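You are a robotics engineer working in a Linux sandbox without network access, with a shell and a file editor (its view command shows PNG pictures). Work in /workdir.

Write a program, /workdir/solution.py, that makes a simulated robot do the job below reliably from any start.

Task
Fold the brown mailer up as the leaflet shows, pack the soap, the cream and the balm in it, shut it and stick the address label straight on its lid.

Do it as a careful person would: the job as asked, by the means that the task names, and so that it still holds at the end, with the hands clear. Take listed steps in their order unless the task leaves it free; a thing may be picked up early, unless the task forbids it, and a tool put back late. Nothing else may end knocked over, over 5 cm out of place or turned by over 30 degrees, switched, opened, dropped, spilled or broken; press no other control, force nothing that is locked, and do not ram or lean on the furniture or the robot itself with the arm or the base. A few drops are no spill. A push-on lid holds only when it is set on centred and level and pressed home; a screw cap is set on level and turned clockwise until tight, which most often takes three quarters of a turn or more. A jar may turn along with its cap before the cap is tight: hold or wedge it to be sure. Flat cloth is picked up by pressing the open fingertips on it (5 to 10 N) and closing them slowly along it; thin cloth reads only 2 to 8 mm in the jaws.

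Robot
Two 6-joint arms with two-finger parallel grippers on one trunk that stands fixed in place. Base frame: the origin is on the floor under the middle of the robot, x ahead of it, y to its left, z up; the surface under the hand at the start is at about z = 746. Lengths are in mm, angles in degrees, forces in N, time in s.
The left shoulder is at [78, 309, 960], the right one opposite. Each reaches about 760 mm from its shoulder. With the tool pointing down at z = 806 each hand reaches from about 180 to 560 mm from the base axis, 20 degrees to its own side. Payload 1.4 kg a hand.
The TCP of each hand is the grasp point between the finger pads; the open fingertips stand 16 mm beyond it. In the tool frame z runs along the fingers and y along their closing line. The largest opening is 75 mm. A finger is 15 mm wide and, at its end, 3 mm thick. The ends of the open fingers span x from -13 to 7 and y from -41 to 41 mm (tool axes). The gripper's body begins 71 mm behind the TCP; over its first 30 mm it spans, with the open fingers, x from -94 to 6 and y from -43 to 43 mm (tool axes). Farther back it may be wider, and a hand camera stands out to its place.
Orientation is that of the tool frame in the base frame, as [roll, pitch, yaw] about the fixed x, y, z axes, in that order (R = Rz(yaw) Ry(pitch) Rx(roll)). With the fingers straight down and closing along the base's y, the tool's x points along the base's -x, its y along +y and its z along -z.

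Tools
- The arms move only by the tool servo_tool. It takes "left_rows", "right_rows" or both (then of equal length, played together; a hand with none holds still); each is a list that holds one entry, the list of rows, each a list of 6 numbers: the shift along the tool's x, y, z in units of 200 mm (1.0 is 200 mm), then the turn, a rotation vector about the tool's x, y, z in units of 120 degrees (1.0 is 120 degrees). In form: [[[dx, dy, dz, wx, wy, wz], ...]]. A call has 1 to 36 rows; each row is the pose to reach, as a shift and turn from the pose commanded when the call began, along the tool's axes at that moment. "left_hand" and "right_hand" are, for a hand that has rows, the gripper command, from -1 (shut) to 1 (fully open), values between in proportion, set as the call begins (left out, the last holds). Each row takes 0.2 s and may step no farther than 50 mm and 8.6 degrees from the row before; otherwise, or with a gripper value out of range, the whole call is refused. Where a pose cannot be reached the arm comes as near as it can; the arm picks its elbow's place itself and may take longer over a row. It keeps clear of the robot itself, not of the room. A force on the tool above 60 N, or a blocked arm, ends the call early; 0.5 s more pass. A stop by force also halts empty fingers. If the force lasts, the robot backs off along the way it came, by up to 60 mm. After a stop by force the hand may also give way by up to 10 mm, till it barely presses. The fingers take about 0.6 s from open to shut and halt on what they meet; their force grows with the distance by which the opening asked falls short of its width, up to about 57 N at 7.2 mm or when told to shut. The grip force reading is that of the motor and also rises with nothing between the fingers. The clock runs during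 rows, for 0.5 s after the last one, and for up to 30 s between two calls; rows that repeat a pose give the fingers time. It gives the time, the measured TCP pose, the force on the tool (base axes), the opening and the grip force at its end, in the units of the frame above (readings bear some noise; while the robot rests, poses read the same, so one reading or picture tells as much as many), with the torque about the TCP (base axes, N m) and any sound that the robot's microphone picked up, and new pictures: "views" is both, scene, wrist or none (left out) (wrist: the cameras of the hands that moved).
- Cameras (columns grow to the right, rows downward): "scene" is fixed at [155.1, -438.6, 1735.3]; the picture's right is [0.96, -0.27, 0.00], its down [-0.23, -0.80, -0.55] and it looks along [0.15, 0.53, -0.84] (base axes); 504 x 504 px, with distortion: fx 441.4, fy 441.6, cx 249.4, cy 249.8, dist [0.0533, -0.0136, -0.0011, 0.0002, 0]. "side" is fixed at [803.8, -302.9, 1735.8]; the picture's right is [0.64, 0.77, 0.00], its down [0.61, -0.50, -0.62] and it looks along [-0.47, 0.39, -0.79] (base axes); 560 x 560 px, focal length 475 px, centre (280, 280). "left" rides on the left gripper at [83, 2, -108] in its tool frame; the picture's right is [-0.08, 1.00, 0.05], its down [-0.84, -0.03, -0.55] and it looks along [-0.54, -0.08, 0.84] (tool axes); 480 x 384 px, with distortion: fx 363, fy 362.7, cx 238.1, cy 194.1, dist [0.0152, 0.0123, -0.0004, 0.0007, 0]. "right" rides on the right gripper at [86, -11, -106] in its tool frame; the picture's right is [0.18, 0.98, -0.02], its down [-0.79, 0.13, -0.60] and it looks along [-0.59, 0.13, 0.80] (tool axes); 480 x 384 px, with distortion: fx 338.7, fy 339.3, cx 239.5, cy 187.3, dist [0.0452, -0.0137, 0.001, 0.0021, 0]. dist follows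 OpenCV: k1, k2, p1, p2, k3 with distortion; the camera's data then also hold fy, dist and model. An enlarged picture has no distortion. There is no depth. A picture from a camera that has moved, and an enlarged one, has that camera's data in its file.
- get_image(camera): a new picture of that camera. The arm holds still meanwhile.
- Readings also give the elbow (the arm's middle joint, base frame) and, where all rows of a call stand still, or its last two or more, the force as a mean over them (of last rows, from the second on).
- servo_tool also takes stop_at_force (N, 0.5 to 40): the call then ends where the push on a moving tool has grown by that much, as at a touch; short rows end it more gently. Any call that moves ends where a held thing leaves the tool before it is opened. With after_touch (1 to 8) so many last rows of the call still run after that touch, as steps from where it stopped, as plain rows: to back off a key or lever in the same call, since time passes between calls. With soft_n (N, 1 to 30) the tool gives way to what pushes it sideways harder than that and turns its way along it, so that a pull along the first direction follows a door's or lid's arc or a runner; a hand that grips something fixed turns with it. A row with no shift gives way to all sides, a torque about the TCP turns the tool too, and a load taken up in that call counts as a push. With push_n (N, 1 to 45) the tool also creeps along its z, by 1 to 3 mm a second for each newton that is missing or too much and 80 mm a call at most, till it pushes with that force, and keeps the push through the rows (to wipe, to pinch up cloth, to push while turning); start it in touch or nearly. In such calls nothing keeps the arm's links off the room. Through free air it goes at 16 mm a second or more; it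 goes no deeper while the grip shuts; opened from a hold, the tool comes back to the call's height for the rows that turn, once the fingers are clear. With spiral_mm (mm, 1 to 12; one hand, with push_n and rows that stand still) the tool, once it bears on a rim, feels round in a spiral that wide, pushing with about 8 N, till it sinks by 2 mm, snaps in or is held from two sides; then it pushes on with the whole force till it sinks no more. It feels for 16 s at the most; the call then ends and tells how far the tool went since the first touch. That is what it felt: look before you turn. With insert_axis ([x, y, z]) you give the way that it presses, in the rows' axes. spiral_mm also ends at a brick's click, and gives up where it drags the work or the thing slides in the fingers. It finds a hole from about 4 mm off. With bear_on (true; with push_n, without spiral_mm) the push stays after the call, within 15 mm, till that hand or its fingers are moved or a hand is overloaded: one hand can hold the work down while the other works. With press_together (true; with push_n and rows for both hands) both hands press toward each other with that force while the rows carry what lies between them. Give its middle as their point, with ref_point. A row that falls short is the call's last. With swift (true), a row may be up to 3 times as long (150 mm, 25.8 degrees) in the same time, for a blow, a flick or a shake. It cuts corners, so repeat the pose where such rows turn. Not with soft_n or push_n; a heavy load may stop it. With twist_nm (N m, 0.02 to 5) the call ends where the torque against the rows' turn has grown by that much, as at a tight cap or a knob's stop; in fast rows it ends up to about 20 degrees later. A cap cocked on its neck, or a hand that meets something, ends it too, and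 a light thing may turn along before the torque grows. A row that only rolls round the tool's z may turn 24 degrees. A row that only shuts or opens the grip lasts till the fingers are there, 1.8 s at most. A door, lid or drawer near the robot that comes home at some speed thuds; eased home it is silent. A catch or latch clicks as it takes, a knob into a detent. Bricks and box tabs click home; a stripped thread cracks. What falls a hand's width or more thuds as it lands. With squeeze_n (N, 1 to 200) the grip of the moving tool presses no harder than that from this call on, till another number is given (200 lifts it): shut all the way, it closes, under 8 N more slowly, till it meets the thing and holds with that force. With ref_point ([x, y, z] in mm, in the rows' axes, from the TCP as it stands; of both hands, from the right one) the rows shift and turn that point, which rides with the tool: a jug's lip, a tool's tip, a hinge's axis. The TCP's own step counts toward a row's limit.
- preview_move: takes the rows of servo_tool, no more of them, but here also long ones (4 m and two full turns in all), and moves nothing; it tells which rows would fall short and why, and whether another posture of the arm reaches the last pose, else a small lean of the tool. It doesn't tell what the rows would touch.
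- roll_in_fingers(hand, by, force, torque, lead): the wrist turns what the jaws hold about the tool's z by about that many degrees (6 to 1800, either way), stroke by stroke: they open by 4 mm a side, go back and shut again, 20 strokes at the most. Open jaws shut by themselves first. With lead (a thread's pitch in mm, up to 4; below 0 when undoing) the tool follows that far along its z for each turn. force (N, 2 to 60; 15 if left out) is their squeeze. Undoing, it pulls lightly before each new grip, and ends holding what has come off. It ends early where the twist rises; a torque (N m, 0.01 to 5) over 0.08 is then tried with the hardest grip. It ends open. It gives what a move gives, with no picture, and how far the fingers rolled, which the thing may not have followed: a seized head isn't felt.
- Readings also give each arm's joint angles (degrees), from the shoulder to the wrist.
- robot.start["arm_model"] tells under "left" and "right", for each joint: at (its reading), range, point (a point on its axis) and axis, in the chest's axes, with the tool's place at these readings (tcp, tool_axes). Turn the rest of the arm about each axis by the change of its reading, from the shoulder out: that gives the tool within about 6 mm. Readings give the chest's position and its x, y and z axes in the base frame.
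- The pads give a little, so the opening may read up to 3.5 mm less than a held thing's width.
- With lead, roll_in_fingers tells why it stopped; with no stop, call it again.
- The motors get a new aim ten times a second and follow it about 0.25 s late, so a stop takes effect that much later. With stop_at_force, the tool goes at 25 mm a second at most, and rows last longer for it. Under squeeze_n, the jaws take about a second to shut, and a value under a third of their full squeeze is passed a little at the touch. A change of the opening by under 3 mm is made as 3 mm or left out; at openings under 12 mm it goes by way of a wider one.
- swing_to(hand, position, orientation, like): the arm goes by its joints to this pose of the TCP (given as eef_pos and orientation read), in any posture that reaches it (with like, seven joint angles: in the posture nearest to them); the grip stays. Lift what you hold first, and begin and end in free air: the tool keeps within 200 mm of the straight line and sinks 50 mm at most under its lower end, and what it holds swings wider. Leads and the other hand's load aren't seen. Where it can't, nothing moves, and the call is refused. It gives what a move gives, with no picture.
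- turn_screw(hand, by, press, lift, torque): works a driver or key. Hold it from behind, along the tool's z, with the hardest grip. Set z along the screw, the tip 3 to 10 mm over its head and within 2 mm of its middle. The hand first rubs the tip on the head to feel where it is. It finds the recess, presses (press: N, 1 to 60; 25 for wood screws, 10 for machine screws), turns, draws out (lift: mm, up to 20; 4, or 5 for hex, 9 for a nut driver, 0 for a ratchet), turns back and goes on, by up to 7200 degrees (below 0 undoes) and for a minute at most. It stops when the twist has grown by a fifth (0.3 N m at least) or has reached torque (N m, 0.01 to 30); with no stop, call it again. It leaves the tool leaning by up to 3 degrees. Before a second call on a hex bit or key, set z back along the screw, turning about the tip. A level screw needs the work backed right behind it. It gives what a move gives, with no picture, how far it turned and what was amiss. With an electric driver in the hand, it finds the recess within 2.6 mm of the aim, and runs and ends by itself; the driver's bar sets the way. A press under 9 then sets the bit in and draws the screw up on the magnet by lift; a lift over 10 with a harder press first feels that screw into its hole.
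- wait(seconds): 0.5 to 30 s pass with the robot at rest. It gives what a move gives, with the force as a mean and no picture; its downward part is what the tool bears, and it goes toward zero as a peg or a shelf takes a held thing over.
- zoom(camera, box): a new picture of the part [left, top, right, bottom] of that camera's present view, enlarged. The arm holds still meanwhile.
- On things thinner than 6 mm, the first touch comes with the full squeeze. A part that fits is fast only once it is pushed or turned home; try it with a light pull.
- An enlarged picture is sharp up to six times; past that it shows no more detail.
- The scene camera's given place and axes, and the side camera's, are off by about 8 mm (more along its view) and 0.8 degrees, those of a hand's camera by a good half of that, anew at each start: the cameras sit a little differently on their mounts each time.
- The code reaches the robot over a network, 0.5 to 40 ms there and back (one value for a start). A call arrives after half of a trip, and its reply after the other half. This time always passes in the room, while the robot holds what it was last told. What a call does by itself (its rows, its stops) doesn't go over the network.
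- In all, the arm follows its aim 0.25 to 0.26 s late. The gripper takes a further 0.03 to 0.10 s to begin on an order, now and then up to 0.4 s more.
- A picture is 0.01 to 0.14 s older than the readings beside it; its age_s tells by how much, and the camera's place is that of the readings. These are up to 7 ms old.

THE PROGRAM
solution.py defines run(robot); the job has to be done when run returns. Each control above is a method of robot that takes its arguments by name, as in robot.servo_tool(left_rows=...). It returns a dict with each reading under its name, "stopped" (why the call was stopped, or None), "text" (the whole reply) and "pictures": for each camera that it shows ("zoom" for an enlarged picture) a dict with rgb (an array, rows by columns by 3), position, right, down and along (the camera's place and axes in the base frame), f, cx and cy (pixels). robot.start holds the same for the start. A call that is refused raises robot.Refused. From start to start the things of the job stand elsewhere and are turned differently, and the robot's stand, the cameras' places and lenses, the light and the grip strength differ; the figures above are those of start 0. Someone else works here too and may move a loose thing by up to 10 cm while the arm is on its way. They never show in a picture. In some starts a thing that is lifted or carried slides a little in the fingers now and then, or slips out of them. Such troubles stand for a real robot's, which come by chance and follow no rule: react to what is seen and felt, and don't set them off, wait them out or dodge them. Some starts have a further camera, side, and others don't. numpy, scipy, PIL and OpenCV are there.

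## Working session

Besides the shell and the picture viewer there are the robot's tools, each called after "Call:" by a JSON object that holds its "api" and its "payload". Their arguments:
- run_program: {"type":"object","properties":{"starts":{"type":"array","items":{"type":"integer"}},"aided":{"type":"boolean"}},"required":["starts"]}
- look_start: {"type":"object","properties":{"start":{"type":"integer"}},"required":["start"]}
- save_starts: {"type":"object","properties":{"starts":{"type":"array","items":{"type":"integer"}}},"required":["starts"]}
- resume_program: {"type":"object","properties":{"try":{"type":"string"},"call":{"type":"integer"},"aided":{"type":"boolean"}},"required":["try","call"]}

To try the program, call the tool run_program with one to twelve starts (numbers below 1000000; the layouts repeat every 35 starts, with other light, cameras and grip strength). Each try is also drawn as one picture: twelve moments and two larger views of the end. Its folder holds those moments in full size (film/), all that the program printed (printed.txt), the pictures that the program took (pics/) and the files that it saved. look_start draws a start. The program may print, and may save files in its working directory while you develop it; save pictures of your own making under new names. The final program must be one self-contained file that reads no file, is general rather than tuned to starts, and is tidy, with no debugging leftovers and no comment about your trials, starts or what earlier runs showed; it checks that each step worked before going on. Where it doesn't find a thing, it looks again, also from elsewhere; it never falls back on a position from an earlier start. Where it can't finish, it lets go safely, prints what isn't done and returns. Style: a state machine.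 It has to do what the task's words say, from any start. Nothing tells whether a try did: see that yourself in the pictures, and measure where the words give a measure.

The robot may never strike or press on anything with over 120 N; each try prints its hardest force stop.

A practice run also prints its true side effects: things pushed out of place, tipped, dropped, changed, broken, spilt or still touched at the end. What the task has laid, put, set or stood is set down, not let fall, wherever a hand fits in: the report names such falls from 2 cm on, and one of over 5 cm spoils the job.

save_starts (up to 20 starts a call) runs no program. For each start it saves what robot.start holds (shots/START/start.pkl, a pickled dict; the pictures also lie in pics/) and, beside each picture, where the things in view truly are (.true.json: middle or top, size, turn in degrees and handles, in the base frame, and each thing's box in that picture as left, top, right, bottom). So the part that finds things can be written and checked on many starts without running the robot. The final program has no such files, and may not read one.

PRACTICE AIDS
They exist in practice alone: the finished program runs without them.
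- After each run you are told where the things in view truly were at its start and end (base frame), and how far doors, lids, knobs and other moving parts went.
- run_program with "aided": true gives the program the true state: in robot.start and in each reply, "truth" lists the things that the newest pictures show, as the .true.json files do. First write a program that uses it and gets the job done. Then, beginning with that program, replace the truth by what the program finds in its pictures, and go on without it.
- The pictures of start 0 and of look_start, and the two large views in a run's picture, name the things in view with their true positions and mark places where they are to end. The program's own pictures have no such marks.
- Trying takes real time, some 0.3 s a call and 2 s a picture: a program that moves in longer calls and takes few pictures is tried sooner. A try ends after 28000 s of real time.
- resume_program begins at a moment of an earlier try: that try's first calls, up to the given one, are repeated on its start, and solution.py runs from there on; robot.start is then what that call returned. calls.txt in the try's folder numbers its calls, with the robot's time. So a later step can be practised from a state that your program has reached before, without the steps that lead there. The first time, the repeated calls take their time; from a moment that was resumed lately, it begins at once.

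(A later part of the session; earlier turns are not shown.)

View /workdir/view/a.png

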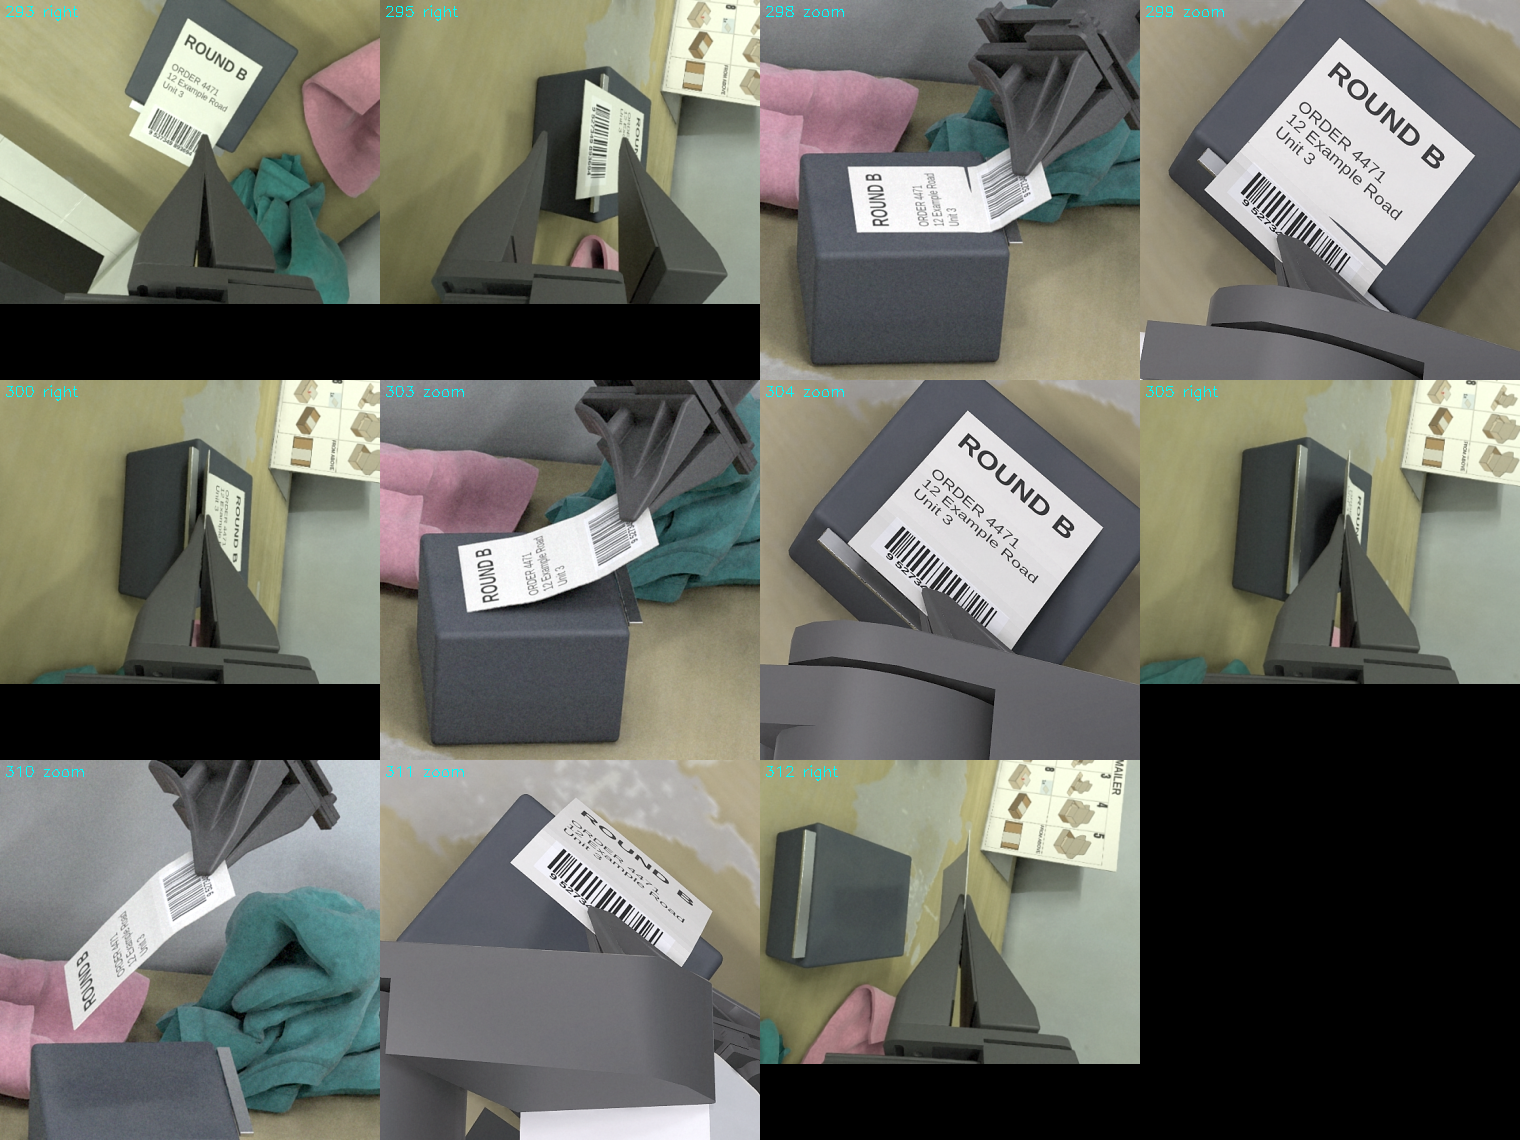

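```bash
cd /workdir
cd tools && cat > t11.py <<'E'
from ctx import ctx
from layouts import things
g,job=ctx('059_start31/ck_290.pkl','Closer'); globals().update({k:v for k,v in g.items() if k!='__name__'})
def table(rim):
    out=''
    for way in (1,-1):
        for b in range(-60,61,10):
            ts=np.arange(90,-1,-5)
            s=job.strain('right',[fork(rim,way,24,t,b,0,-12) for t in ts],job.angles,24,(),False)
            ok=ts[s<0.8]; out+=' %2d'%ok[0] if len(ok) else '  .'
        out+=' |'
    return out
job.obstacles={}
for x,y,a in ((390,-30,0),(390,-30,20),(390,-30,40),(390,-30,60),(400,-100,0),(430,-100,0),(400,-100,30)):
    job.place=placed(x,y,a); print('%4d %4d %3d'%(x,y,a),table(job.place@placed(-43,0,90,90)))
job.place=placed(400,100,0)
for n in (0,1,2,3,4,8,11,13,19,20,21,28,31,34):
    T=things(n); l=T['address label']; P=placed(*l['centre'][:2],l['yaw']+90,75)
    job.obstacles={'f':(P@frame(p=(30,0,-40)),vec(55,60,36))}
    print('%13d'%n,table(P@placed(-43,0,90,8)))
E
python3 t11.py
```

```text
 390  -30   0  50 55 60 60 60 60 60 60 60 60  .  .  . |  .  .  . 60  .  .  .  .  .  .  .  .  . |
 390  -30  20  60 60 60 60 65 60 60 60 55 55  .  .  . |  .  .  0 60 60 60 65 65  .  .  .  .  . |
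 390  -30  40   . 80 70 65 65 65 60 60 55 50  0  .  . |  .  .  0 60 70 65 65 65 65 60 60  .  . |
 390  -30  60   .  .  .  . 75 70 65 60 60 55  0  .  . |  .  .  . 60 80 75 70 65 65 60 60 55 50 |
 400 -100   0  50 50 50 60 60 60 60 60 60 60  .  .  . |  .  .  0 55 50  .  .  .  .  .  .  .  . |
 430 -100   0  55 55 60 60 65 65 65 65 75 60  .  .  . |  .  .  0 60 60 65  .  .  .  .  .  .  . |
 400 -100  30   .  . 70 60 55 55 60 60 55 55  0  .  . |  .  .  0 60 65 65 55 55 55 60  5  .  . |
            0   .  .  . 35 30 30 35 40 50 45 45 50 50 | 50 55 50 45 45 35 30 30 35  .  .  .  . |
            1   . 30 25 25 30 35 45 55 55 55 55 60 50 |  .  . 20 25 20 25 30  .  .  .  .  .  . |
            2   .  .  .  .  .  .  .  .  .  .  .  .  . |  .  . 50 70 80 80 55 50 50 50 35 25 20 |
            3  25 30 40 55 65 65 80 80 65 60 45  .  . |  . 35  .  .  .  .  .  .  .  .  .  .  . |
            4   .  .  .  .  .  . 40 40 35 40 50 55 50 |  . 70 65 65 60 60 60 50 40 35 35 35 45 |
            8   .  .  .  .  .  .  .  .  .  .  .  .  . |  .  . 55 70 80 60 55 50 45 40 30 20  . |
           11   .  .  .  . 35 35 35 35 40 50 50 55 50 | 50 55 60 55 50 45 35 35 30 35  .  .  . |
           13   .  .  .  .  .  .  .  .  . 45 50 50 50 |  .  . 65 80 75 75 80 70 65 55 45 40 40 |
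           19   .  .  .  .  .  .  . 25 25 25 25 35 50 |  . 60 75 60 60 55 55 45 35 30 25 20 25 |
           20   .  . 25 25 25 30 35 35 40 45 45 50 50 |  .  . 25 30 25 25 25 10  .  .  .  .  . |
           21   .  .  .  .  . 15 30 30 30 30 40 50 50 | 50 60 60 60 40 40 35 35 30 25 25 30  . |
           28   .  .  .  .  .  .  .  .  . 55 50 50 45 |  .  .  . 75 75 80 80 75 70 65 55 50 45 |
           31   .  .  .  .  .  .  . 35 35 35 40 50 50 |  . 60 75 60 60 60 60 55 40 35 30 30 35 |
           34   .  .  .  .  . 25 40 35 40 45 45 45 50 | 50 75 70 65 65 60 55 45 40 35 35 40  . |
```

```bash
cd /workdir && cat > src/m_label.py <<'E'
from k_lid import *  # DEV


# ---------------------------------------------------------------- the label

DROOP = 14.0


class Labeller(Closer):

    def at_feeder(self, way, lean, tilt, opening, out, up):
        """Tool pose with the lower fingertip so far beyond and above the label's free end."""
        return fork(self.label.place @ placed(-self.label.half[0], 0, 90), way, opening, tilt, lean, out, up)

    def at_lid(self, way, lean, tilt, out, up, opening=0.0, place=None):
        """Tool pose with the lower fingertip so far before and above the place of the label's far end."""
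        place = self.place if place is None else place
        return fork(place @ placed(self.label.half[0], 0, 90, HEIGHT + 2), way, opening, tilt, lean, out, up)

    def plan_label(self):
        """A grip that is within reach at the feeder and over the lid, and the turn of the box that it takes."""
        grips = [(w, b) for w in (1, -1) for b in range(-50, 51, 10)]
        tilts, turns = np.arange(40, 71, 5), (0, 15, 30, 45)

        def best_tilt(*stages):
            strain = np.max([self.strain("right", [at(*g, t) for g in grips for t in tilts], self.angles, 28, PANELS, False)
                             for at in stages], 0).reshape(len(grips), -1)
            cost = strain ** 2 + 5 * (strain > 0.9) + np.abs(tilts - 60) / 40
            return cost.min(1), tilts[cost.argmin(1)]

        take, take_tilts = best_tilt(*(lambda *g, k=k: self.at_feeder(*g, 28, *k) for k in ((10, -11), (-45, 90))))
        lays = [best_tilt(*(lambda *g, k=k: self.at_lid(*g, *k, 0, self.place @ placed(0, 0, turn))
                            for k in ((75, 90), (97, 12), (122, 12)))) for turn in turns]
        cost = np.array([take + lay + 0.8 * (turn > 0) + turn / 100 for (lay, _), turn in zip(lays, turns)])
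        i, j = np.unravel_index(cost.argmin(), cost.shape)
        note("label plan", grips[j], take_tilts[j], lays[i][1][j], turns[i], cost.min())  # TRACE
        if cost.min() > 8:
            raise Failure("the label is out of the right hand's reach")
        return grips[j], take_tilts[j], lays[i][1][j], turns[i]

    def take_label(self, grip, tilt):
        """Lift the free end on the lower finger, pinch it and peel the label off. Returns its length beyond the fingers."""
        hand, opening = "right", 28
        self.go(hand, self.at_feeder(*grip, tilt, opening, 10, -11), opening,
                [self.at_feeder(*grip, tilt, opening, *k) for k in ((-8, -11), (-9, 3))], 40)
        self.rig.grip(hand, 0, 4)
        st(self, "label pinched", hand)  # TRACE
        tip = vec(-9, 3) + polar(opening / 2, 180 - tilt)
        self.rig.line(hand, [self.at_feeder(*grip, tilt, 0, *(tip + k)) for k in ((-29, 71), (-35, 110))], 40)
        return 2 * self.label.half[0] + tip[0] + 0.2 * tip[1]

    def lay_label(self, grip, tilt, length):
        """Set the far end on the lid's back edge and lower the rest along the lid."""
        slope = 90 - tilt + DROOP * math.cos(math.radians(100 - tilt))
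        touch = polar(length, slope) + (1, 0)
        self.obstacles["label"] = (frame(), vec(2000, 2000, 150))
        self.go("right", self.at_lid(*grip, tilt, *(touch + (0, 40))))
        del self.obstacles["label"]
        st(self, "over lid", "right"); note(lab())  # TRACE
        self.rig.line("right", [self.at_lid(*grip, tilt, *k) for k in (touch + (0, 8), touch - (0, 6))], 25)
        st(self, "touched", "right"); note(lab())  # TRACE
        self.rig.line("right", [self.at_lid(*grip, tilt, *k) for k in ((length - 9, 30), (length - 2, 9))], 30)
        st(self, "laid", "right"); note(lab())  # TRACE

    def dab(self, places):
        """Press the label on with both left fingertips, at each of these places along it."""
        opening = 46
        stops = [Stop(apply(self.place, (u, 0, HEIGHT + 1 + u / 40)), EZ, self.angles, lean=35) for u in places]
        turns = np.array([leaning(h, t, s) for h in range(0, 181, 30) for t in range(0, 36, 7) for s in (0, 160, 180, 200)])
        poses = self.plan("left", stops, opening=opening, turns=turns)
        self.go("left", shifted(poses[0], 25 * EZ), opening)
        for pose in poses:
            self.shove("left", [shifted(self.arms["left"].goal, 5 * EZ), shifted(pose, 7 * EZ)] + [pose] * 3,
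                       [-k * EZ for k in (0, 0, 0, 5, 9)], 50)
            st(self, "dab", "left"); note(lab())  # TRACE

    def stick_label(self):
        grip, take_tilt, lay_tilt, turn = self.plan_label()
        length = self.take_label(grip, take_tilt)
        self.lay_label(grip, lay_tilt, length)
        shots(self, apply(self.place, (0, 0, 60)))  # TRACE
        self.dab((48, 34))
        self.rig.play({"right": [self.at_lid(*grip, lay_tilt, length - 2, 9, w) for w in (8, 20, 20)]}, {"right": 20})
        self.rig.line("right", [self.at_lid(*grip, lay_tilt, length + out, up, 20) for out, up in ((10, 8), (26, 10))], 25)
        st(self, "released", "right"); note(lab()); shots(self, apply(self.place, (0, 0, 60)))  # TRACE
        self.park("right")
        self.lift_off("left")
        self.dab((20, 6, -8, -22, -36, -48))
        self.lift_off("left")
        self.park("left")
E
cat >> src/z_dev.py <<'E'
W = lambda: placed(371, -33, 0) @ inv(placed(376, -38, -1))
def thing(name):
    for t in DEV['truth'] or []:
        if t['name'] == name: return t
def lab(name='address label'): return ' '.join(str(v) for k, v in (thing(name) or {}).items() if k not in ('name', 'box', 'size'))
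def shots(job, p, size=90):
    for c in job.rig.fixed: job.rig.close_up(c, p + size * np.r_[np.eye(3), -np.eye(3)])
E
cat > exp/e19.py <<'E'
class Thing:
    def __init__(s,place,half): s.place,s.half=place,half
def main(robot):
    job=revive(Labeller,robot); rig=job.rig; true_obstacles(job); rig.heard=''; true_look(job)
    P=W()@placed(374,-398,9,75); job.label=Thing(P,vec(57,38,0))
    job.obstacles['feeder']=(P@frame(p=(30,0,-40)),vec(56,58,36))
    job.stick_label(); rig.call('wait',seconds=10); note(lab(),lab('brown mailer'),tr('lid')); shots(job,apply(job.place,(0,0,60)))
    checkpoint(job,'label stuck')
E
tools/bm e19 059_start31/ck_290.pkl 31 30
```

```text
[291 0s] label plan (-1, -40) 60 60 30 1.11
[295 12s] 
[296 15s] 
[296 15s] f.rig.line("right", [self.at_lid(*grip, tilt, *k) for k in ((length - 9, 30), (length - 2, 9))], 30) | self.play({hand: path}, None if grip is None else {hand: grip}, {hand: [vec(*push)]}, **options) | args = {h + "_rows": [self.arms[h].rows(p[part], pushes[h][part])] for h, p in paths.items()} | raise Failure(f"the {self.hand} hand cannot reach its next pose") | sol.Failure: the right hand cannot reach its next pose
[296 15s] wall 0 cpu 1
```

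```bash
cd /workdir && python3 - <<'E'
s=open('src/f_moves.py').read()
s=s.replace('''    def lift_off(self''','''    def slide(self, points, places, force=9):
        """Press on the mailer at a point for each hand, and slide it over the table through these places."""
        stages = [self.place]
        for place in places:
            a, n = stages[-1], steps_between(stages[-1], place, 10, 3)
            stages += [blend(a, place, (i + 1) / n) for i in range(n)]
        paths, pushes = {}, {}
        for hand, point in points.items():
            turns = np.array([leaning(h, t, 180 - SIGN[hand] * s) for t in (0, 10, 20, 30, 40)
                              for h in range(0, 360 if t else 1, 30) for s in (0, 20, 40)])
            stops = [Stop(apply(p, point), EZ, self.angles) for p in stages]
            strain = np.max([self.strain(hand, stop.poses(turns), self.angles, 0, PANELS, False, -force * EZ)
                             for stop in stops[::4] + stops[-1:]], 0)
            best = np.argmin(3 * strain ** 2 + 3 * turns[:, 2, 2] + SIGN[hand] * turns[:, 1, 2] + turns[:, 0, 0])
            note("slide", hand, lean_of(turns[best]), strain[best])  # TRACE
            if strain[best] >= 1.3:
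                raise Failure(f"the {hand} hand has no room to slide the mailer")
            paths[hand] = [stop.poses(turns[best:best + 1])[0] for stop in stops + stops[-1:]]
            pushes[hand] = [force * (0.17 * unit(b[:3, 3] - a[:3, 3] - 1e-6 * EZ) - EZ)
                            for a, b in zip(paths[hand], paths[hand][1:])]
            self.go(hand, shifted(paths[hand][0], 20 * EZ), 0, paths[hand][:1], 40)
            self.rig.press(hand, -force * EZ)
        self.rig.play({hand: path[1:] for hand, path in paths.items()}, None, pushes)
        self.place = stages[-1]
        self.rig.play({hand: [shifted(path[-1], z * EZ) for z in (0, 0, 5, 15, 30)] for hand, path in paths.items()})

    def lift_off(self''')
open('src/f_moves.py','w').write(s)
s=open('src/m_label.py').read()
s=s.replace('''        length = self.take_label(''','''        if turn:
            self.slide({h: (0, 75 * s, HEIGHT) for h, s in SIGN.items()}, [self.place @ placed(0, 0, turn)])
            self.park("left")
            true_look(self)  # TRACE
        length = self.take_label(''')
open('src/m_label.py','w').write(s)
E
tools/bm e19 059_start31/ck_290.pkl 31 30
```

```text
[291 0s] label plan (-1, -40) 60 60 30 1.11
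[291 0s] slide left 90/20/180 0.00
[293 5s] slide right -90/20/180 0.00
[303 29s] 
[304 32s] 
[305 34s] 
[307 34s] plan left ['180/21/180', '180/21/180'] [0.3 0.3]
[309 39s] 
[310 41s] 
[312 44s] 
[317 50s] plan left ['180/28/180', '180/28/180', '180/28/180', '180/28/180', '180/28/180', '180/28/180'] [0.2 0.1 0.1 0.  0.  0.1]
[319 52s] 
[320 54s] 
[321 56s] 
[322 58s] 
[323 59s] 
[324 61s] 
[328 66s]   TRUE 
[330 66s] == CHECKPOINT label stuck TRUE 
[330 66s] wall 1 cpu 1
```

Call:
{"api": "resume_program", "payload": {"try": "059_start31", "call": 290, "aided": true}}

```text
start 31: the program ran to its end; ended at 716 s after 40 calls; force stops 0; side effects: none; picture: runs/062_start31/film.png
truly, at the start (base frame, mm): brown mailer middle [376.0, -38.0, 746.0], turned -91.0 degrees; soap middle [579.0, 367.0, 759.0], turned -118.0 degrees; brown mailer inside top [380.0, -38.0, 747.0], turned -91.0 degrees; cream middle [484.0, 358.0, 760.0], turned 49.0 degrees; balm middle [420.0, 368.0, 759.0], turned -140.0 degrees; address label middle [374.0, -398.0, 819.0], turned -81.0 degrees; label feeder middle [399.0, -394.0, 782.0], turned -81.0 degrees; teal t-shirt middle [297.0, -599.0, 781.0], its own corners (two of the hem, then the upper outer ends) [[291.0, -678.0, 746.0], [285.0, -605.0, 746.0], [393.0, -556.0, 745.0], [210.0, -647.0, 745.0]], the middle of its top edge [315.0, -516.0, 749.0], 19% lying open; brown mailer right inner wall middle [374.0, -237.0, 746.0], turned to 0.0 degrees (shut 90.0, open 0.0); brown mailer right wall top middle [374.0, -203.0, 746.0], turned to 0.0 degrees (shut 90.0, open 0.0); washcloth middle [508.0, -575.0, 766.0], its own corners [[493.0, -622.0, 747.0], [571.0, -539.0, 747.0], [474.0, -552.0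, 784.0], [410.0, -638.0, 747.0]], 28% lying open; brown mailer right front ear middle [288.0, -157.0, 746.0], turned to -0.0 degrees (shut 90.0, open 0.0); brown mailer right outer wall middle [375.0, -168.0, 746.0], turned to -0.0 degrees (shut 90.0, open 0.0); order board middle [484.0, 379.0, 747.0], turned -88.0 degrees; brown mailer right back ear middle [462.0, -159.0, 746.0], turned to 0.0 degrees (shut 90.0, open 0.0); left drawer of the table middle [431.0, 290.0, 649.0], slid to 0.0 (shut 0.0, open 310.0)
truly, at the end (base frame, mm): brown mailer middle [385.0, -23.0, 746.0], turned -78.0 degrees; soap middle [579.0, 367.0, 759.0], turned -118.0 degrees; cream middle [484.0, 358.0, 760.0], turned 49.0 degrees; balm middle [420.0, 368.0, 759.0], turned -140.0 degrees; address label middle [387.0, -23.0, 809.0], turned -78.0 degrees; label feeder middle [399.0, -394.0, 782.0], turned -81.0 degrees; teal t-shirt middle [301.0, -594.0, 776.0], its own corners (two of the hem, then the upper outer ends) [[292.0, -678.0, 746.0], [287.0, -604.0, 746.0], [394.0, -557.0, 745.0], [210.0, -647.0, 745.0]], the middle of its top edge [320.0, -511.0, 748.0], 20% lying open; order board middle [484.0, 379.0, 747.0], turned -88.0 degrees; washcloth middle [508.0, -575.0, 766.0], its own corners [[493.0, -622.0, 747.0], [571.0, -539.0, 747.0], [474.0, -552.0, 784.0], [410.0, -638.0, 747.0]], 28% lying open; right drawer of the table middle [392.0, -309.0, 649.0], slid to 0.0 (shut 0.0, open 310.0); brown mailer right wall top middle [404.0, -117.0, 809.0], turned to 86.1 degrees (shut 90.0, open 0.0); brown mailer right outer wall middle [405.0, -120.0, 778.0], turned to 89.6 degrees (shut 90.0, open 0.0); brown mailer right inner wall middle [404.0, -113.0, 778.0], turned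 to 93.3 degrees (shut 90.0, open 0.0); brown mailer right lid wing middle [404.0, -108.0, 783.0], turned to 90.4 degrees (shut 90.0, open 0.0); brown mailer left wall top middle [366.0, 70.0, 809.0], turned to 81.0 degrees (shut 90.0, open 0.0); brown mailer left outer wall middle [366.0, 73.0, 778.0], turned to 89.6 degrees (shut 90.0, open 0.0)
truly, parts that move: brown mailer right inner wall turns from 90 (shut) to 0 (open) degrees: 0 at the start, 0 to 93.3 on the way, 93.3 at the end; brown mailer right wall top turns from 90 (shut) to 0 (open) degrees: 0 at the start, 0 to 86.1 on the way, 86.1 at the end; brown mailer right front ear turns from 90 (shut) to 0 (open) degrees: -0 at the start, -0 to 89.6 on the way, 89.6 at the end; brown mailer right outer wall turns from 90 (shut) to 0 (open) degrees: -0 at the start, -0 to 89.6 on the way, 89.6 at the end; brown mailer right back ear turns from 90 (shut) to 0 (open) degrees: 0 at the start, 0 to 0 on the way, 0 at the end; left drawer of the table slides from 0 (shut) to 310 (open) mm: 0 at the start, 0 to 0 on the way, 0 at the end; right drawer of the table slides from 0 (shut) to 310 (open) mm: 0 at the start, 0 to 0 on the way, 0 at the end; brown mailer right lid wing turns from 90 (shut) to 0 (open) degrees: 90.5 at the start, 90.4 to 90.5 on the way, 90.4 at the end
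```

```bash
cd /workdir && tools/n | cut -c1-200 | grep -v "^\[[0-9 s]*\] $"; python3 tools/show.py -c 3 -s 380
```

```text
[291 637s] look [0. 0. 0.] Ltop=81 Rfront ear=90 Rinner=93 Rlid wing=90 Router=90 Rtop=86 box[384, -26, 746] yaw-2 tilt0
[291 637s] label plan (-1, -40) 60 60 30 1.11
[291 637s] slide left 90/20/180 0.00
[293 642s] slide right -90/20/180 0.00
[299 654s] look [ 2. 2. -16.] Llid wing=92 back=91 box[386, -24, 746] yaw12 tilt0 front=89 lid=92 tuck flap=88
[301 661s] label pinched r at [-132.5 -358.7 88.3] err [-2.1 2.5 -1.9] F [-0.8 -0.8 0.1] w 0.40 
[303 668s] over lid r at [-20.4 0.4 169.4] err [ 0.2 0.4 -1.5] F [0.3 0.2 2.6] w 0.40 
[303 668s] [398.0, -21.0, 884.0] -77.0 43 [848.0, 921.0]
[304 670s] touched r at [-22.8 0.4 124. ] err [-2.2 0.4 -0.9] F [-1. -0.6 2.6] w 0.40 
[304 670s] [398.0, -21.0, 842.0] -77.0 39 [808.0, 876.0]
[305 673s] laid r at [-39.5 1. 82.9] err [2.5 1. 8.9] F [ 0.1 -1.3 5.4] w 0.40 box[387, -23, 746] yaw12 tilt0
[305 673s] [391.0, -23.0, 823.0] -77.0 10 [810.0, 836.0]
[307 673s] plan left ['180/21/180', '180/21/180'] [0.3 0.3]
[309 678s] dab l at [46.8 0. 67.3] err [-1.2 0. -0.1] F [ 2.6 -1.7 10. ] w 45.60 Linner=98 Louter=90
[309 678s] [391.0, -23.0, 822.0] -77.0 13 [809.0, 836.0]
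[310 680s] dab l at [33.1 -0.2 67. ] err [-0.9 -0.2 -0.1] F [ 3.8 -3.8 11.3] w 45.20 
[310 680s] [391.0, -23.0, 822.0] -77.0 13 [809.0, 836.0]
[312 683s] released r at [-70.3 -1.9 74.3] err [-5.3 -1.9 -9.4] F [0.6 0.1 3. ] w 20.30 
[312 683s] [388.0, -23.0, 811.0] -78.0 6 [809.0, 814.0]
[317 688s] plan left ['180/21/180', '180/21/180', '180/21/180', '180/21/180', '180/21/180', '180/21/180'] [0.2 0.1 0.1 0. 0. 0.2]
[319 691s] dab l at [19. 2.4 65.8] err [-1. 2.4 -0.9] F [-4.9 4.9 9.1] w 45.20 
[319 691s] [388.0, -23.0, 809.0] -78.0 2 [807.0, 811.0]
[320 693s] dab l at [ 4.9 0.5 65.2] err [-1.1 0.5 -1.1] F [ 1.7 -0.2 12.5] w 45.20 
[320 693s] [388.0, -23.0, 809.0] -78.0 2 [807.0, 811.0]
[321 695s] dab l at [-9.4 0.6 65.1] err [-1.4 0.6 -0.9] F [ 0.5 -2.9 10. ] w 45.20 
[321 695s] [388.0, -23.0, 809.0] -78.0 2 [807.0, 811.0]
[322 697s] dab l at [-22.6 0.6 65.3] err [-0.6 0.6 -0.3] F [ 0.8 -1.2 10. ] w 45.20 
[322 697s] [388.0, -23.0, 809.0] -78.0 2 [807.0, 811.0]
[323 698s] dab l at [-36.7 0.4 65.7] err [-0.7 0.4 0.4] F [-0.3 -0.5 11.4] w 45.60 
[323 698s] [387.0, -23.0, 809.0] -78.0 2 [807.0, 811.0]
[324 700s] dab l at [-47. 2.6 66. ] err [1. 2.6 1.1] F [-2.6 1.9 12.1] w 45.60 
[324 700s] [387.0, -23.0, 809.0] -78.0 2 [807.0, 811.0]
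[328 716s] [387.0, -23.0, 809.0] -78.0 2 [807.0, 811.0] 
[330 716s] == CHECKPOINT label stuck box[385, -23, 746] yaw12 tilt0
[330 716s] wall 184 cpu 2
/workdir/runs/062_start31 6
```

View /workdir/view/a.png

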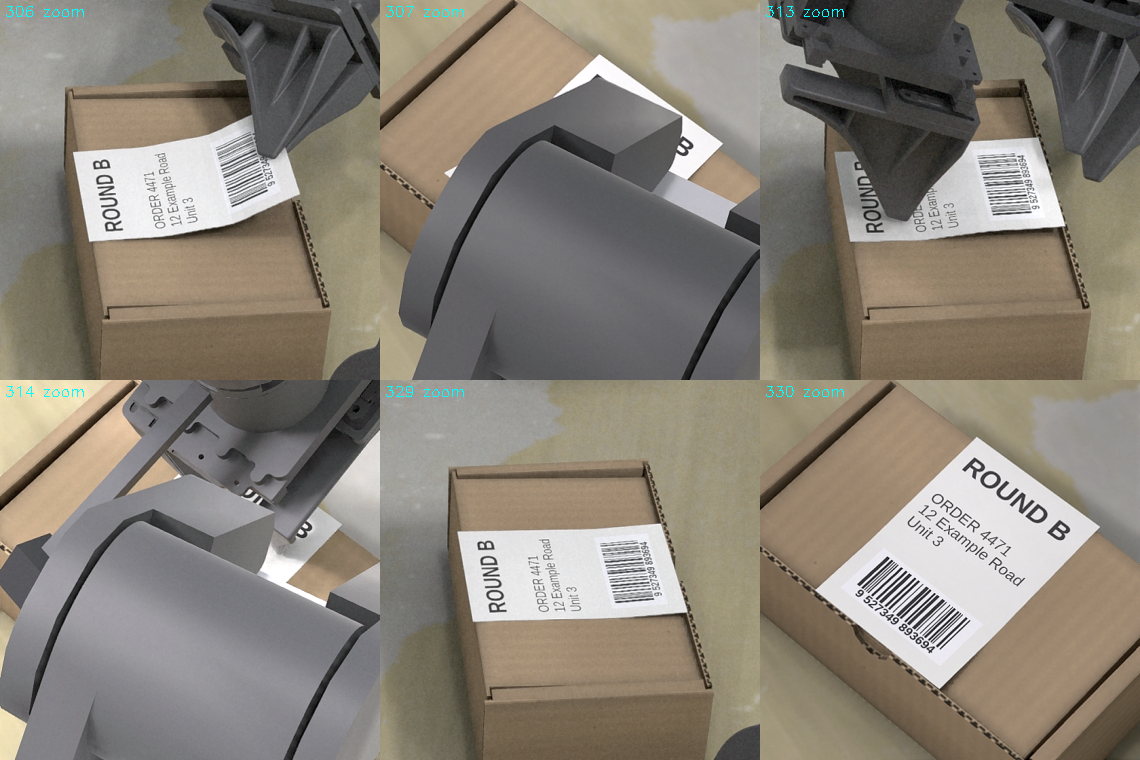

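```bash
cd /workdir
cd tools && cat > t11.py <<'E'
from ctx import ctx
from layouts import things
g,job=ctx('049_start31/ck_207.pkl','Closer'); globals().update({k:v for k,v in g.items() if k!='__name__'})
job.obstacles={}
def grip(flip,lean,roll): return placed(0,0,flip)@tip_pose((0,0,6),rot(EX,roll)@rot(EY,lean)@leaning(0,0,0))
print({k:round(v) for k,v in job.angles.items()})
for P in (placed(390,-30,0),placed(390,40,0)):
 job.place=P
 for nm,u,z,w in (('cream',16,3,38),('balm',-18,3,30),('soap',0,22,58)):
  for flip in (90,-90):
    print(nm,flip,[ (b,round(float(job.strain('left',[P@placed(u,0,0,z)@grip(flip,b,0)],job.angles,w,['bottom'],False)[0]),1)) for b in range(-40,61,10)])
job.place=placed(390,-30,0)
for n in range(35):
    T=things(n); out=[]
    for nm in ('soap','cream','balm'):
        t=T[nm]; G=placed(*t['centre'][:2],t['yaw'],6)
        opts=[(f,b,r) for r in (0,10,-10,20,-20,30,-30,40,-40) for b in (10,0,20,-10,30,40,-20,50) for f in (0,180)]
        s=job.strain('left',[G@grip(*o) for o in opts],job.angles,50,(),False); ok=np.flatnonzero(s<0.85)
        o=opts[ok[0]] if len(ok) else None
        if o is None or o[1:]!=(10,0): out.append((nm,int(np.hypot(t['centre'][0]-60,t['centre'][1]-300)),o))
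    if out: print(n,out)
E
python3 t11.py
```

```text
{'bottom': 0, 'front': 90, 'left inner': 90, 'right front ear': 90, 'left top': 90, 'right outer': 90, 'left outer': 90, 'right top': 87, 'left back ear': 90, 'right inner': 93, 'left front ear': 90, 'back': 88, 'left wing': -5, 'lid': 0, 'tuck': 0, 'right back ear': 90, 'right wing': 0}
cream 90 [(-40, 10.9), (-30, 10.9), (-20, 10.9), (-10, 10.9), (0, 2.7), (10, 3.0), (20, 3.3), (30, 3.3), (40, 3.3), (50, 3.0), (60, 2.1)]
cream -90 [(-40, 4.5), (-30, 4.5), (-20, 4.5), (-10, 4.6), (0, 4.8), (10, 5.1), (20, 5.3), (30, 10.9), (40, 10.9), (50, 10.9), (60, 10.9)]
balm 90 [(-40, 10.9), (-30, 10.9), (-20, 10.9), (-10, 10.9), (0, 1.3), (10, 1.4), (20, 1.4), (30, 1.5), (40, 1.4), (50, 1.4), (60, 1.6)]
balm -90 [(-40, 4.7), (-30, 4.6), (-20, 4.7), (-10, 4.8), (0, 5.0), (10, 5.3), (20, 5.5), (30, 10.9), (40, 10.9), (50, 10.9), (60, 10.9)]
soap 90 [(-40, 10.9), (-30, 10.9), (-20, 10.9), (-10, 10.9), (0, 2.1), (10, 2.2), (20, 2.3), (30, 2.3), (40, 2.3), (50, 2.2), (60, 1.4)]
soap -90 [(-40, 4.6), (-30, 4.5), (-20, 4.6), (-10, 4.7), (0, 4.9), (10, 5.1), (20, 5.4), (30, 10.9), (40, 10.9), (50, 10.9), (60, 10.9)]
cream 90 [(-40, 10.9), (-30, 10.9), (-20, 10.9), (-10, 2.3), (0, 2.9), (10, 3.0), (20, 2.9), (30, 2.9), (40, 2.8), (50, 2.7), (60, 2.4)]
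cream -90 [(-40, 2.7), (-30, 2.7), (-20, 2.6), (-10, 4.1), (0, 4.3), (10, 4.6), (20, 4.9), (30, 5.3), (40, 10.9), (50, 10.9), (60, 10.9)]
balm 90 [(-40, 10.9), (-30, 10.9), (-20, 1.7), (-10, 1.6), (0, 1.5), (10, 1.6), (20, 1.7), (30, 1.7), (40, 1.7), (50, 1.7), (60, 1.6)]
balm -90 [(-40, 1.9), (-30, 2.0), (-20, 4.0), (-10, 4.2), (0, 4.5), (10, 4.8), (20, 5.1), (30, 5.5), (40, 5.9), (50, 10.9), (60, 10.9)]
soap 90 [(-40, 10.9), (-30, 10.9), (-20, 4.1), (-10, 1.3), (0, 2.4), (10, 2.4), (20, 2.5), (30, 2.5), (40, 2.6), (50, 2.5), (60, 1.5)]
soap -90 [(-40, 2.7), (-30, 2.3), (-20, 2.8), (-10, 4.1), (0, 4.4), (10, 4.7), (20, 5.0), (30, 5.4), (40, 5.8), (50, 10.9), (60, 10.9)]
3 [('balm', 559, (0, 30, 0))]
4 [('balm', 539, (180, 20, 0))]
5 [('balm', 534, (180, -10, 0))]
6 [('cream', 594, (180, 40, 0)), ('balm', 650, (180, 50, 0))]
7 [('soap', 525, (180, 20, 0))]
15 [('balm', 587, (180, 30, 0))]
20 [('balm', 540, (180, 20, 0))]
21 [('balm', 538, (180, 30, 0))]
23 [('soap', 545, (0, 20, 0))]
26 [('soap', 533, (0, 20, 0))]
28 [('balm', 553, (180, 30, 0))]
29 [('balm', 556, (0, 10, 10))]
31 [('soap', 523, (0, 20, 0))]
32 [('balm', 542, (0, 10, 10))]
33 [('soap', 622, (180, 50, 0)), ('cream', 613, (180, 40, 0)), ('balm', 566, (180, 30, 0))]
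```

```bash
cd /workdir/tools && cat > t11.py <<'E'
from ctx import ctx
g,job=ctx('049_start31/ck_207.pkl','Closer'); globals().update({k:v for k,v in g.items() if k!='__name__'})
job.obstacles={}; job.angles['back']=90; job.angles['left wing']=0
def grip(flip,lean,roll): return placed(0,0,flip)@tip_pose((0,0,7),rot(EX,roll)@rot(EY,lean)@leaning(0,0,0))
P=job.place=placed(390,0,0); arm=job.arms['left']
def clr(pose,w):
    c,r,m=body_spheres(arm,pose,w)
    return [int((card_distance(c,P,job.angles,[k for k in PANELS if k not in n])-r).min()) for n in (['front'],['back'],['lid','left wing','right wing'],['tuck'],['left top','right top'])]
for nm,z,w,us in (('cream',3,36,(16,8,-8,-16)),('balm',3,28,(18,10,-10,-18)),('soap',22,56,(0,-8)),('soap',3,56,(0,-6))):
    for u in us: print(nm,z,u,[(roll,clr(P@placed(u,0,0,z)@grip(90,20,roll),w)) for roll in (6,0,-6,-12)])
E
python3 t11.py; ls ../view
```

```text
cream 3 16 [(6, [38, -3, -20, -21, 29]), (0, [31, 1, -10, -41, 29]), (-6, [24, 8, -5, -35, 29]), (-12, [16, 14, 6, -14, 28])]
cream 3 8 [(6, [31, 1, -12, -28, 29]), (0, [23, 9, -11, -54, 29]), (-6, [16, 15, -2, -27, 29]), (-12, [9, 22, 12, -5, 28])]
cream 3 -8 [(6, [16, 15, -17, -45, 29]), (0, [9, 23, -7, -32, 29]), (-6, [2, 30, 7, -10, 29]), (-12, [-5, 38, 25, 11, 28])]
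cream 3 -16 [(6, [8, 23, -16, -44, 29]), (0, [2, 30, -3, -23, 29]), (-6, [-3, 38, 14, -1, 29]), (-12, [-8, 38, 32, 20, 28])]
balm 3 18 [(6, [38, -2, -20, -23, 29]), (0, [37, 3, -10, -39, 29]), (-6, [29, 9, -6, -37, 29]), (-12, [22, 16, 4, -16, 28])]
balm 3 10 [(6, [37, 3, -10, -26, 29]), (0, [29, 10, -11, -47, 29]), (-6, [22, 17, -3, -29, 29]), (-12, [15, 24, 10, -7, 28])]
balm 3 -10 [(6, [18, 21, -17, -47, 29]), (0, [11, 29, -6, -29, 29]), (-6, [3, 36, 9, -8, 29]), (-12, [-3, 38, 27, 13, 28])]
balm 3 -18 [(6, [10, 29, -16, -42, 29]), (0, [4, 36, -1, -21, 29]), (-6, [-1, 38, 15, 0, 29]), (-12, [-6, 38, 34, 22, 28])]
soap 22 0 [(6, [20, 8, -12, -37, 38]), (0, [14, 14, 0, -40, 38]), (-6, [9, 20, 8, -18, 38]), (-12, [3, 24, 17, 2, 38])]
soap 22 -8 [(6, [12, 15, -4, -45, 38]), (0, [7, 21, 7, -32, 38]), (-6, [2, 27, 16, -10, 38]), (-12, [-3, 32, 25, 11, 38])]
soap 3 0 [(6, [14, 0, -15, -37, 29]), (0, [8, 7, -10, -40, 29]), (-6, [0, 14, 2, -18, 29]), (-12, [-8, 21, 17, 2, 28])]
soap 3 -6 [(6, [8, 4, -16, -43, 29]), (0, [2, 12, -8, -34, 29]), (-6, [-3, 20, 6, -12, 29]), (-12, [-9, 26, 23, 9, 28])]
a.png
b.png
cal.pkl
d.png
```

```bash
cd /workdir/tools && cat > t11.py <<'E'
from ctx import ctx
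g,job=ctx('049_start31/ck_207.pkl','Closer'); globals().update({k:v for k,v in g.items() if k!='__name__'})
job.obstacles={}; job.angles['back']=90; job.angles['left wing']=0
def grip(flip,lean,roll): return placed(0,0,flip)@tip_pose((0,0,7),rot(EX,roll)@rot(EY,lean)@leaning(0,0,0))
arm=job.arms['left']
def clr(pose,w):
    c,r,m=body_spheres(arm,pose,w)
    return [int((card_distance(c,P,job.angles,[k for k in PANELS if k not in n])-r).min()) for n in (['front'],['back'],['lid','left wing','right wing'],['tuck'])]+[int(m)]
for xyz in ((390,-30,25),(390,-30,40),(390,-30,55),(390,-90,25)):
  P=job.place=placed(*xyz); print(xyz,'holder',[round(float(job.strain('right',[fork(job.rim('bottom',(-12,-WIDTH),-90),-1,9.7,0,b,MID,42)],job.angles,10,PANELS,False)[0]),1) for b in (20,30,40,48)])
  for nm,z,w,u,roll in (('cream',3,36,14,-8),('balm',3,28,-19,-2),('soap',22,56,-4,-6)):
    print('  ',nm,[(b,clr(P@placed(u,0,0,z)@grip(90,b,roll),w)) for b in (0,20,45)])
E
python3 t11.py
```

```text
(390, -30, 25) holder [0.0, 0.0, 0.0, 0.0]
   cream [(0, [20, 13, 4, 2, 22]), (20, [19, 12, 8, -1, 62]), (45, [16, 6, 5, -3, 57])]
   balm [(0, [1, 38, 18, 17, 20]), (20, [1, 38, 27, 12, 60]), (45, [-3, 36, 25, 13, 55])]
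   soap [(0, [6, 24, 13, 14, 19]), (20, [5, 23, 12, 11, 59]), (45, [0, 18, 10, 9, 55])]
(390, -30, 40) holder [0.0, 0.0, 0.0, 0.0]
   cream [(0, [20, 13, 8, 17, 16]), (20, [19, 12, 8, 13, 61]), (45, [16, 6, 5, 10, 55])]
   balm [(0, [1, 38, 33, 32, 16]), (20, [1, 38, 34, 28, 60]), (45, [-3, 36, 34, 28, 55])]
   soap [(0, [6, 24, 13, 29, 13]), (20, [5, 23, 12, 25, 57]), (45, [0, 18, 10, 20, 55])]
(390, -30, 55) holder [0.0, 0.0, 0.0, 0.0]
   cream [(0, [20, 13, 8, 25, 11]), (20, [19, 12, 8, 26, 57]), (45, [16, 6, 5, 24, 56])]
   balm [(0, [1, 38, 34, 35, 11]), (20, [1, 38, 34, 38, 57]), (45, [-3, 36, 34, 38, 58])]
   soap [(0, [6, 24, 13, 37, 5]), (20, [5, 23, 12, 25, 54]), (45, [0, 18, 10, 20, 58])]
(390, -90, 25) holder [0.0, 0.0, 0.0, 0.0]
   cream [(0, [20, 13, 8, 7, -92]), (20, [19, 12, 8, 2, 53]), (45, [16, 6, 5, 1, 68])]
   balm [(0, [1, 38, 23, 21, -92]), (20, [1, 38, 31, 17, 52]), (45, [-3, 36, 29, 18, 67])]
   soap [(0, [6, 24, 13, 19, -92]), (20, [5, 23, 12, 15, 50]), (45, [0, 18, 10, 14, 68])]
```

```bash
cd /workdir
python3 - <<'E'
s=open('src/d_plan.py').read()
s=s.replace('''def body_spheres(arm, poses, opening=0.0):''','''def body_spheres(arm, poses, opening=0.0, loaded=False):''')
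s=s.replace('''    hand = hand_spheres(opening)
    centres = hand[:, :3] @ np.swapaxes(poses''','''    hand = np.vstack([hand_spheres(opening), *arm.load * loaded])
    centres = hand[:, :3] @ np.swapaxes(poses''')
s=s.replace('''def box_distance(''','''Block = namedtuple("Block", "place half")


def box_distance(''')
open('src/d_plan.py','w').write(s)
s=open('src/a_kin.py').read()
s=s.replace("import re\n","import re\nfrom collections import namedtuple\n",1)
open('src/a_kin.py','w').write(s)
s=open('src/c_rig.py').read()
s=s.replace("self.sights, self.outline = [], None","self.sights, self.outline, self.load = [], None, []")
open('src/c_rig.py','w').write(s)
s=open('src/e_survey.py').read()
s=s.replace("centres, radii, margin = body_spheres(arm, poses, opening)","centres, radii, margin = body_spheres(arm, poses, opening, True)")
open('src/e_survey.py','w').write(s)
s=open('src/z_dev.py').read()
s=s.replace("a.__dict__.setdefault('push', np.zeros(3))","a.__dict__.setdefault('push', np.zeros(3)); a.__dict__.setdefault('load', [])")
s=s.replace("    if isinstance(o, dict): return {k: _freeze","    if isinstance(o, Block): return ('@@', *o)\n    if isinstance(o, dict): return {k: _freeze")
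s=s.replace("def _thaw(o):\n","def _thaw(o):\n    if isinstance(o, tuple) and len(o) == 3 and isinstance(o[0], str) and o[0] == '@@': return Block(*o[1:])\n")
open('src/z_dev.py','w').write(s)
s=open('src/m_label.py').read()
s=s.replace('''        self.obstacles["label"] = (frame(), vec(2000, 2000, 150))
        self.go("right", self.at_lid(*grip, tilt, *(touch + (0, 40))))
        del self.obstacles["label"]
''','''        above = self.at_lid(*grip, tilt, *(touch + (0, 40)))
        sheet = [(self.label.half[0] - k * touch[0], v, HEIGHT + 42 + k * touch[1]) for k in (0, 0.5, 1) for v in (-32, 0, 32)]
        self.arms["right"].load = [(*p, 14) for p in apply(inv(above) @ self.place, sheet)]
        self.go("right", above)
        self.arms["right"].load = []
''').replace("(length - 9, 30), (length - 2, 9)","(length - 9, 34), (length - 3, 18)").replace("length - 2, 9, w) for w in (8, 20, 20)","length - 3, 17, w) for w in (8, 20, 20)").replace("((10, 8), (26, 10))","((10, 14), (28, 14))").replace("(97, 12), (122, 12)","(97, 18), (124, 20)")
open('src/m_label.py','w').write(s)
s=open('src/k_lid.py').read()
s=s.replace("from i_sides","from j_pack").replace("class Closer(SideFolder)","class Closer(Packer)")
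open('src/k_lid.py','w').write(s)
E
cat > src/j_pack.py <<'E'
from i_sides import *  # DEV


# ---------------------------------------------------------------- the goods

GENTLE = 10
# Each lies across the box: how far back, and how the hand is rolled to clear the walls and the lid.
BERTHS = {"cream": (14, -8), "balm": (-18, -1), "soap": (-4, -6)}


class Packer(SideFolder):

    def pick(self, name):
        """Take a carton across its width. Returns the hand's lean and the fingertips' height above its foot."""
        hand, arm = "left", self.arms["left"]
        carton = self.obstacles.pop(name)
        width, height = 2 * carton.half[1], 8
        opening = min(width + 18, 75)

        def at(flip, lean, roll):
            axes = rot(EX, roll) @ rot(EY, lean) @ leaning(0, 0, 0)
            return carton.place @ placed(0, 0, flip) @ tip_pose((0, 0, height - carton.half[2]), axes)

        options = [(abs(b - 20) / 60 + abs(r) / 15, (f, b, r))
                   for f in (0, 180) for b in range(5, 51, 5) for r in range(-24, 25, 6)]
        pick = self.choose(hand, options, [(at, self.angles, opening)])
        pose = at(*pick)
        above = self.within_reach(hand, shifted(pose @ frame(p=(0, 0, -25)), 15 * EZ))
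        self.obstacles[name] = carton
        self.go(hand, above, opening, [pose], 40)
        self.rig.grip(hand, 0, 7, squeeze_n=GENTLE)
        st(self, "gripped " + name, hand); note(lab(name))  # TRACE
        if abs(arm.opening - width) > 8:
            raise Failure(f"the {name} is not in the fingers")
        del self.obstacles[name]
        reach = carton.half[0] - carton.half[1]
        arm.load = [(*p, np.hypot(*carton.half[1:]) + 3)
                    for p in apply(inv(pose) @ carton.place, np.linspace(-reach * EX, reach * EX, 4))]
        self.rig.line(hand, [above], 60)
        return pick[1], height

    def pack(self, name, floor):
        hand, arm = "left", self.arms["left"]
        lean, height = self.pick(name)
        u, roll = BERTHS[name]
        pose = self.place @ placed(u, 0, 90) @ tip_pose((0, 0, floor + height), rot(EX, roll) @ rot(EY, lean) @ leaning(0, 0, 0))
        above = shifted(pose, (HEIGHT + 30 - floor) * (EZ + math.tan(math.radians(roll)) * self.place[:3, 0]))
        self.go(hand, above)
        st(self, "above", hand); note(lab(name))  # TRACE
        self.shove(hand, [shifted(pose, 10 * EZ), pose, pose, pose], [-k * EZ for k in (0, 0, 2, 2)], 50)
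        st(self, "down", hand); note(lab(name))  # TRACE
        arm.load = []
        self.rig.grip(hand, arm.opening + 7, 3, squeeze_n=200)
        self.rig.line(hand, [above], 80)
        st(self, "out", hand); note(lab(name))  # TRACE
E
cat > exp/e20.py <<'E'
def main(robot):
    job=revive(Labeller,robot); rig=job.rig; true_obstacles(job); rig.heard=''; true_look(job)
    del job.obstacles['goods']
    for n,p,h in (('soap',(579,367,-118,15),(39,22.5,9)),('cream',(484,358,49,15.5),(52,16,9.5)),('balm',(420,368,-140,15.5),(37.5,11.5,9.5))): job.obstacles[n]=Block(W()@placed(*p),vec(*h))
    job.take_side('right'); job.carry('right',placed(390,-30,40)); true_look(job)
    for n,z in (('cream',3),('balm',3),('soap',22)): job.pack(n,z); rig.picture('left')
    job.park('left'); shots(job,apply(job.place,(0,0,40)))
    job.carry('right',placed(390,-30,0)); true_look(job); note(lab('soap'),lab('cream'),lab('balm'))
    checkpoint(job,'packed')
E
grep -n "pack" tools/mock.py
```

```text
10:        if n=='pack': return f.f_locals.get('width',30)
```

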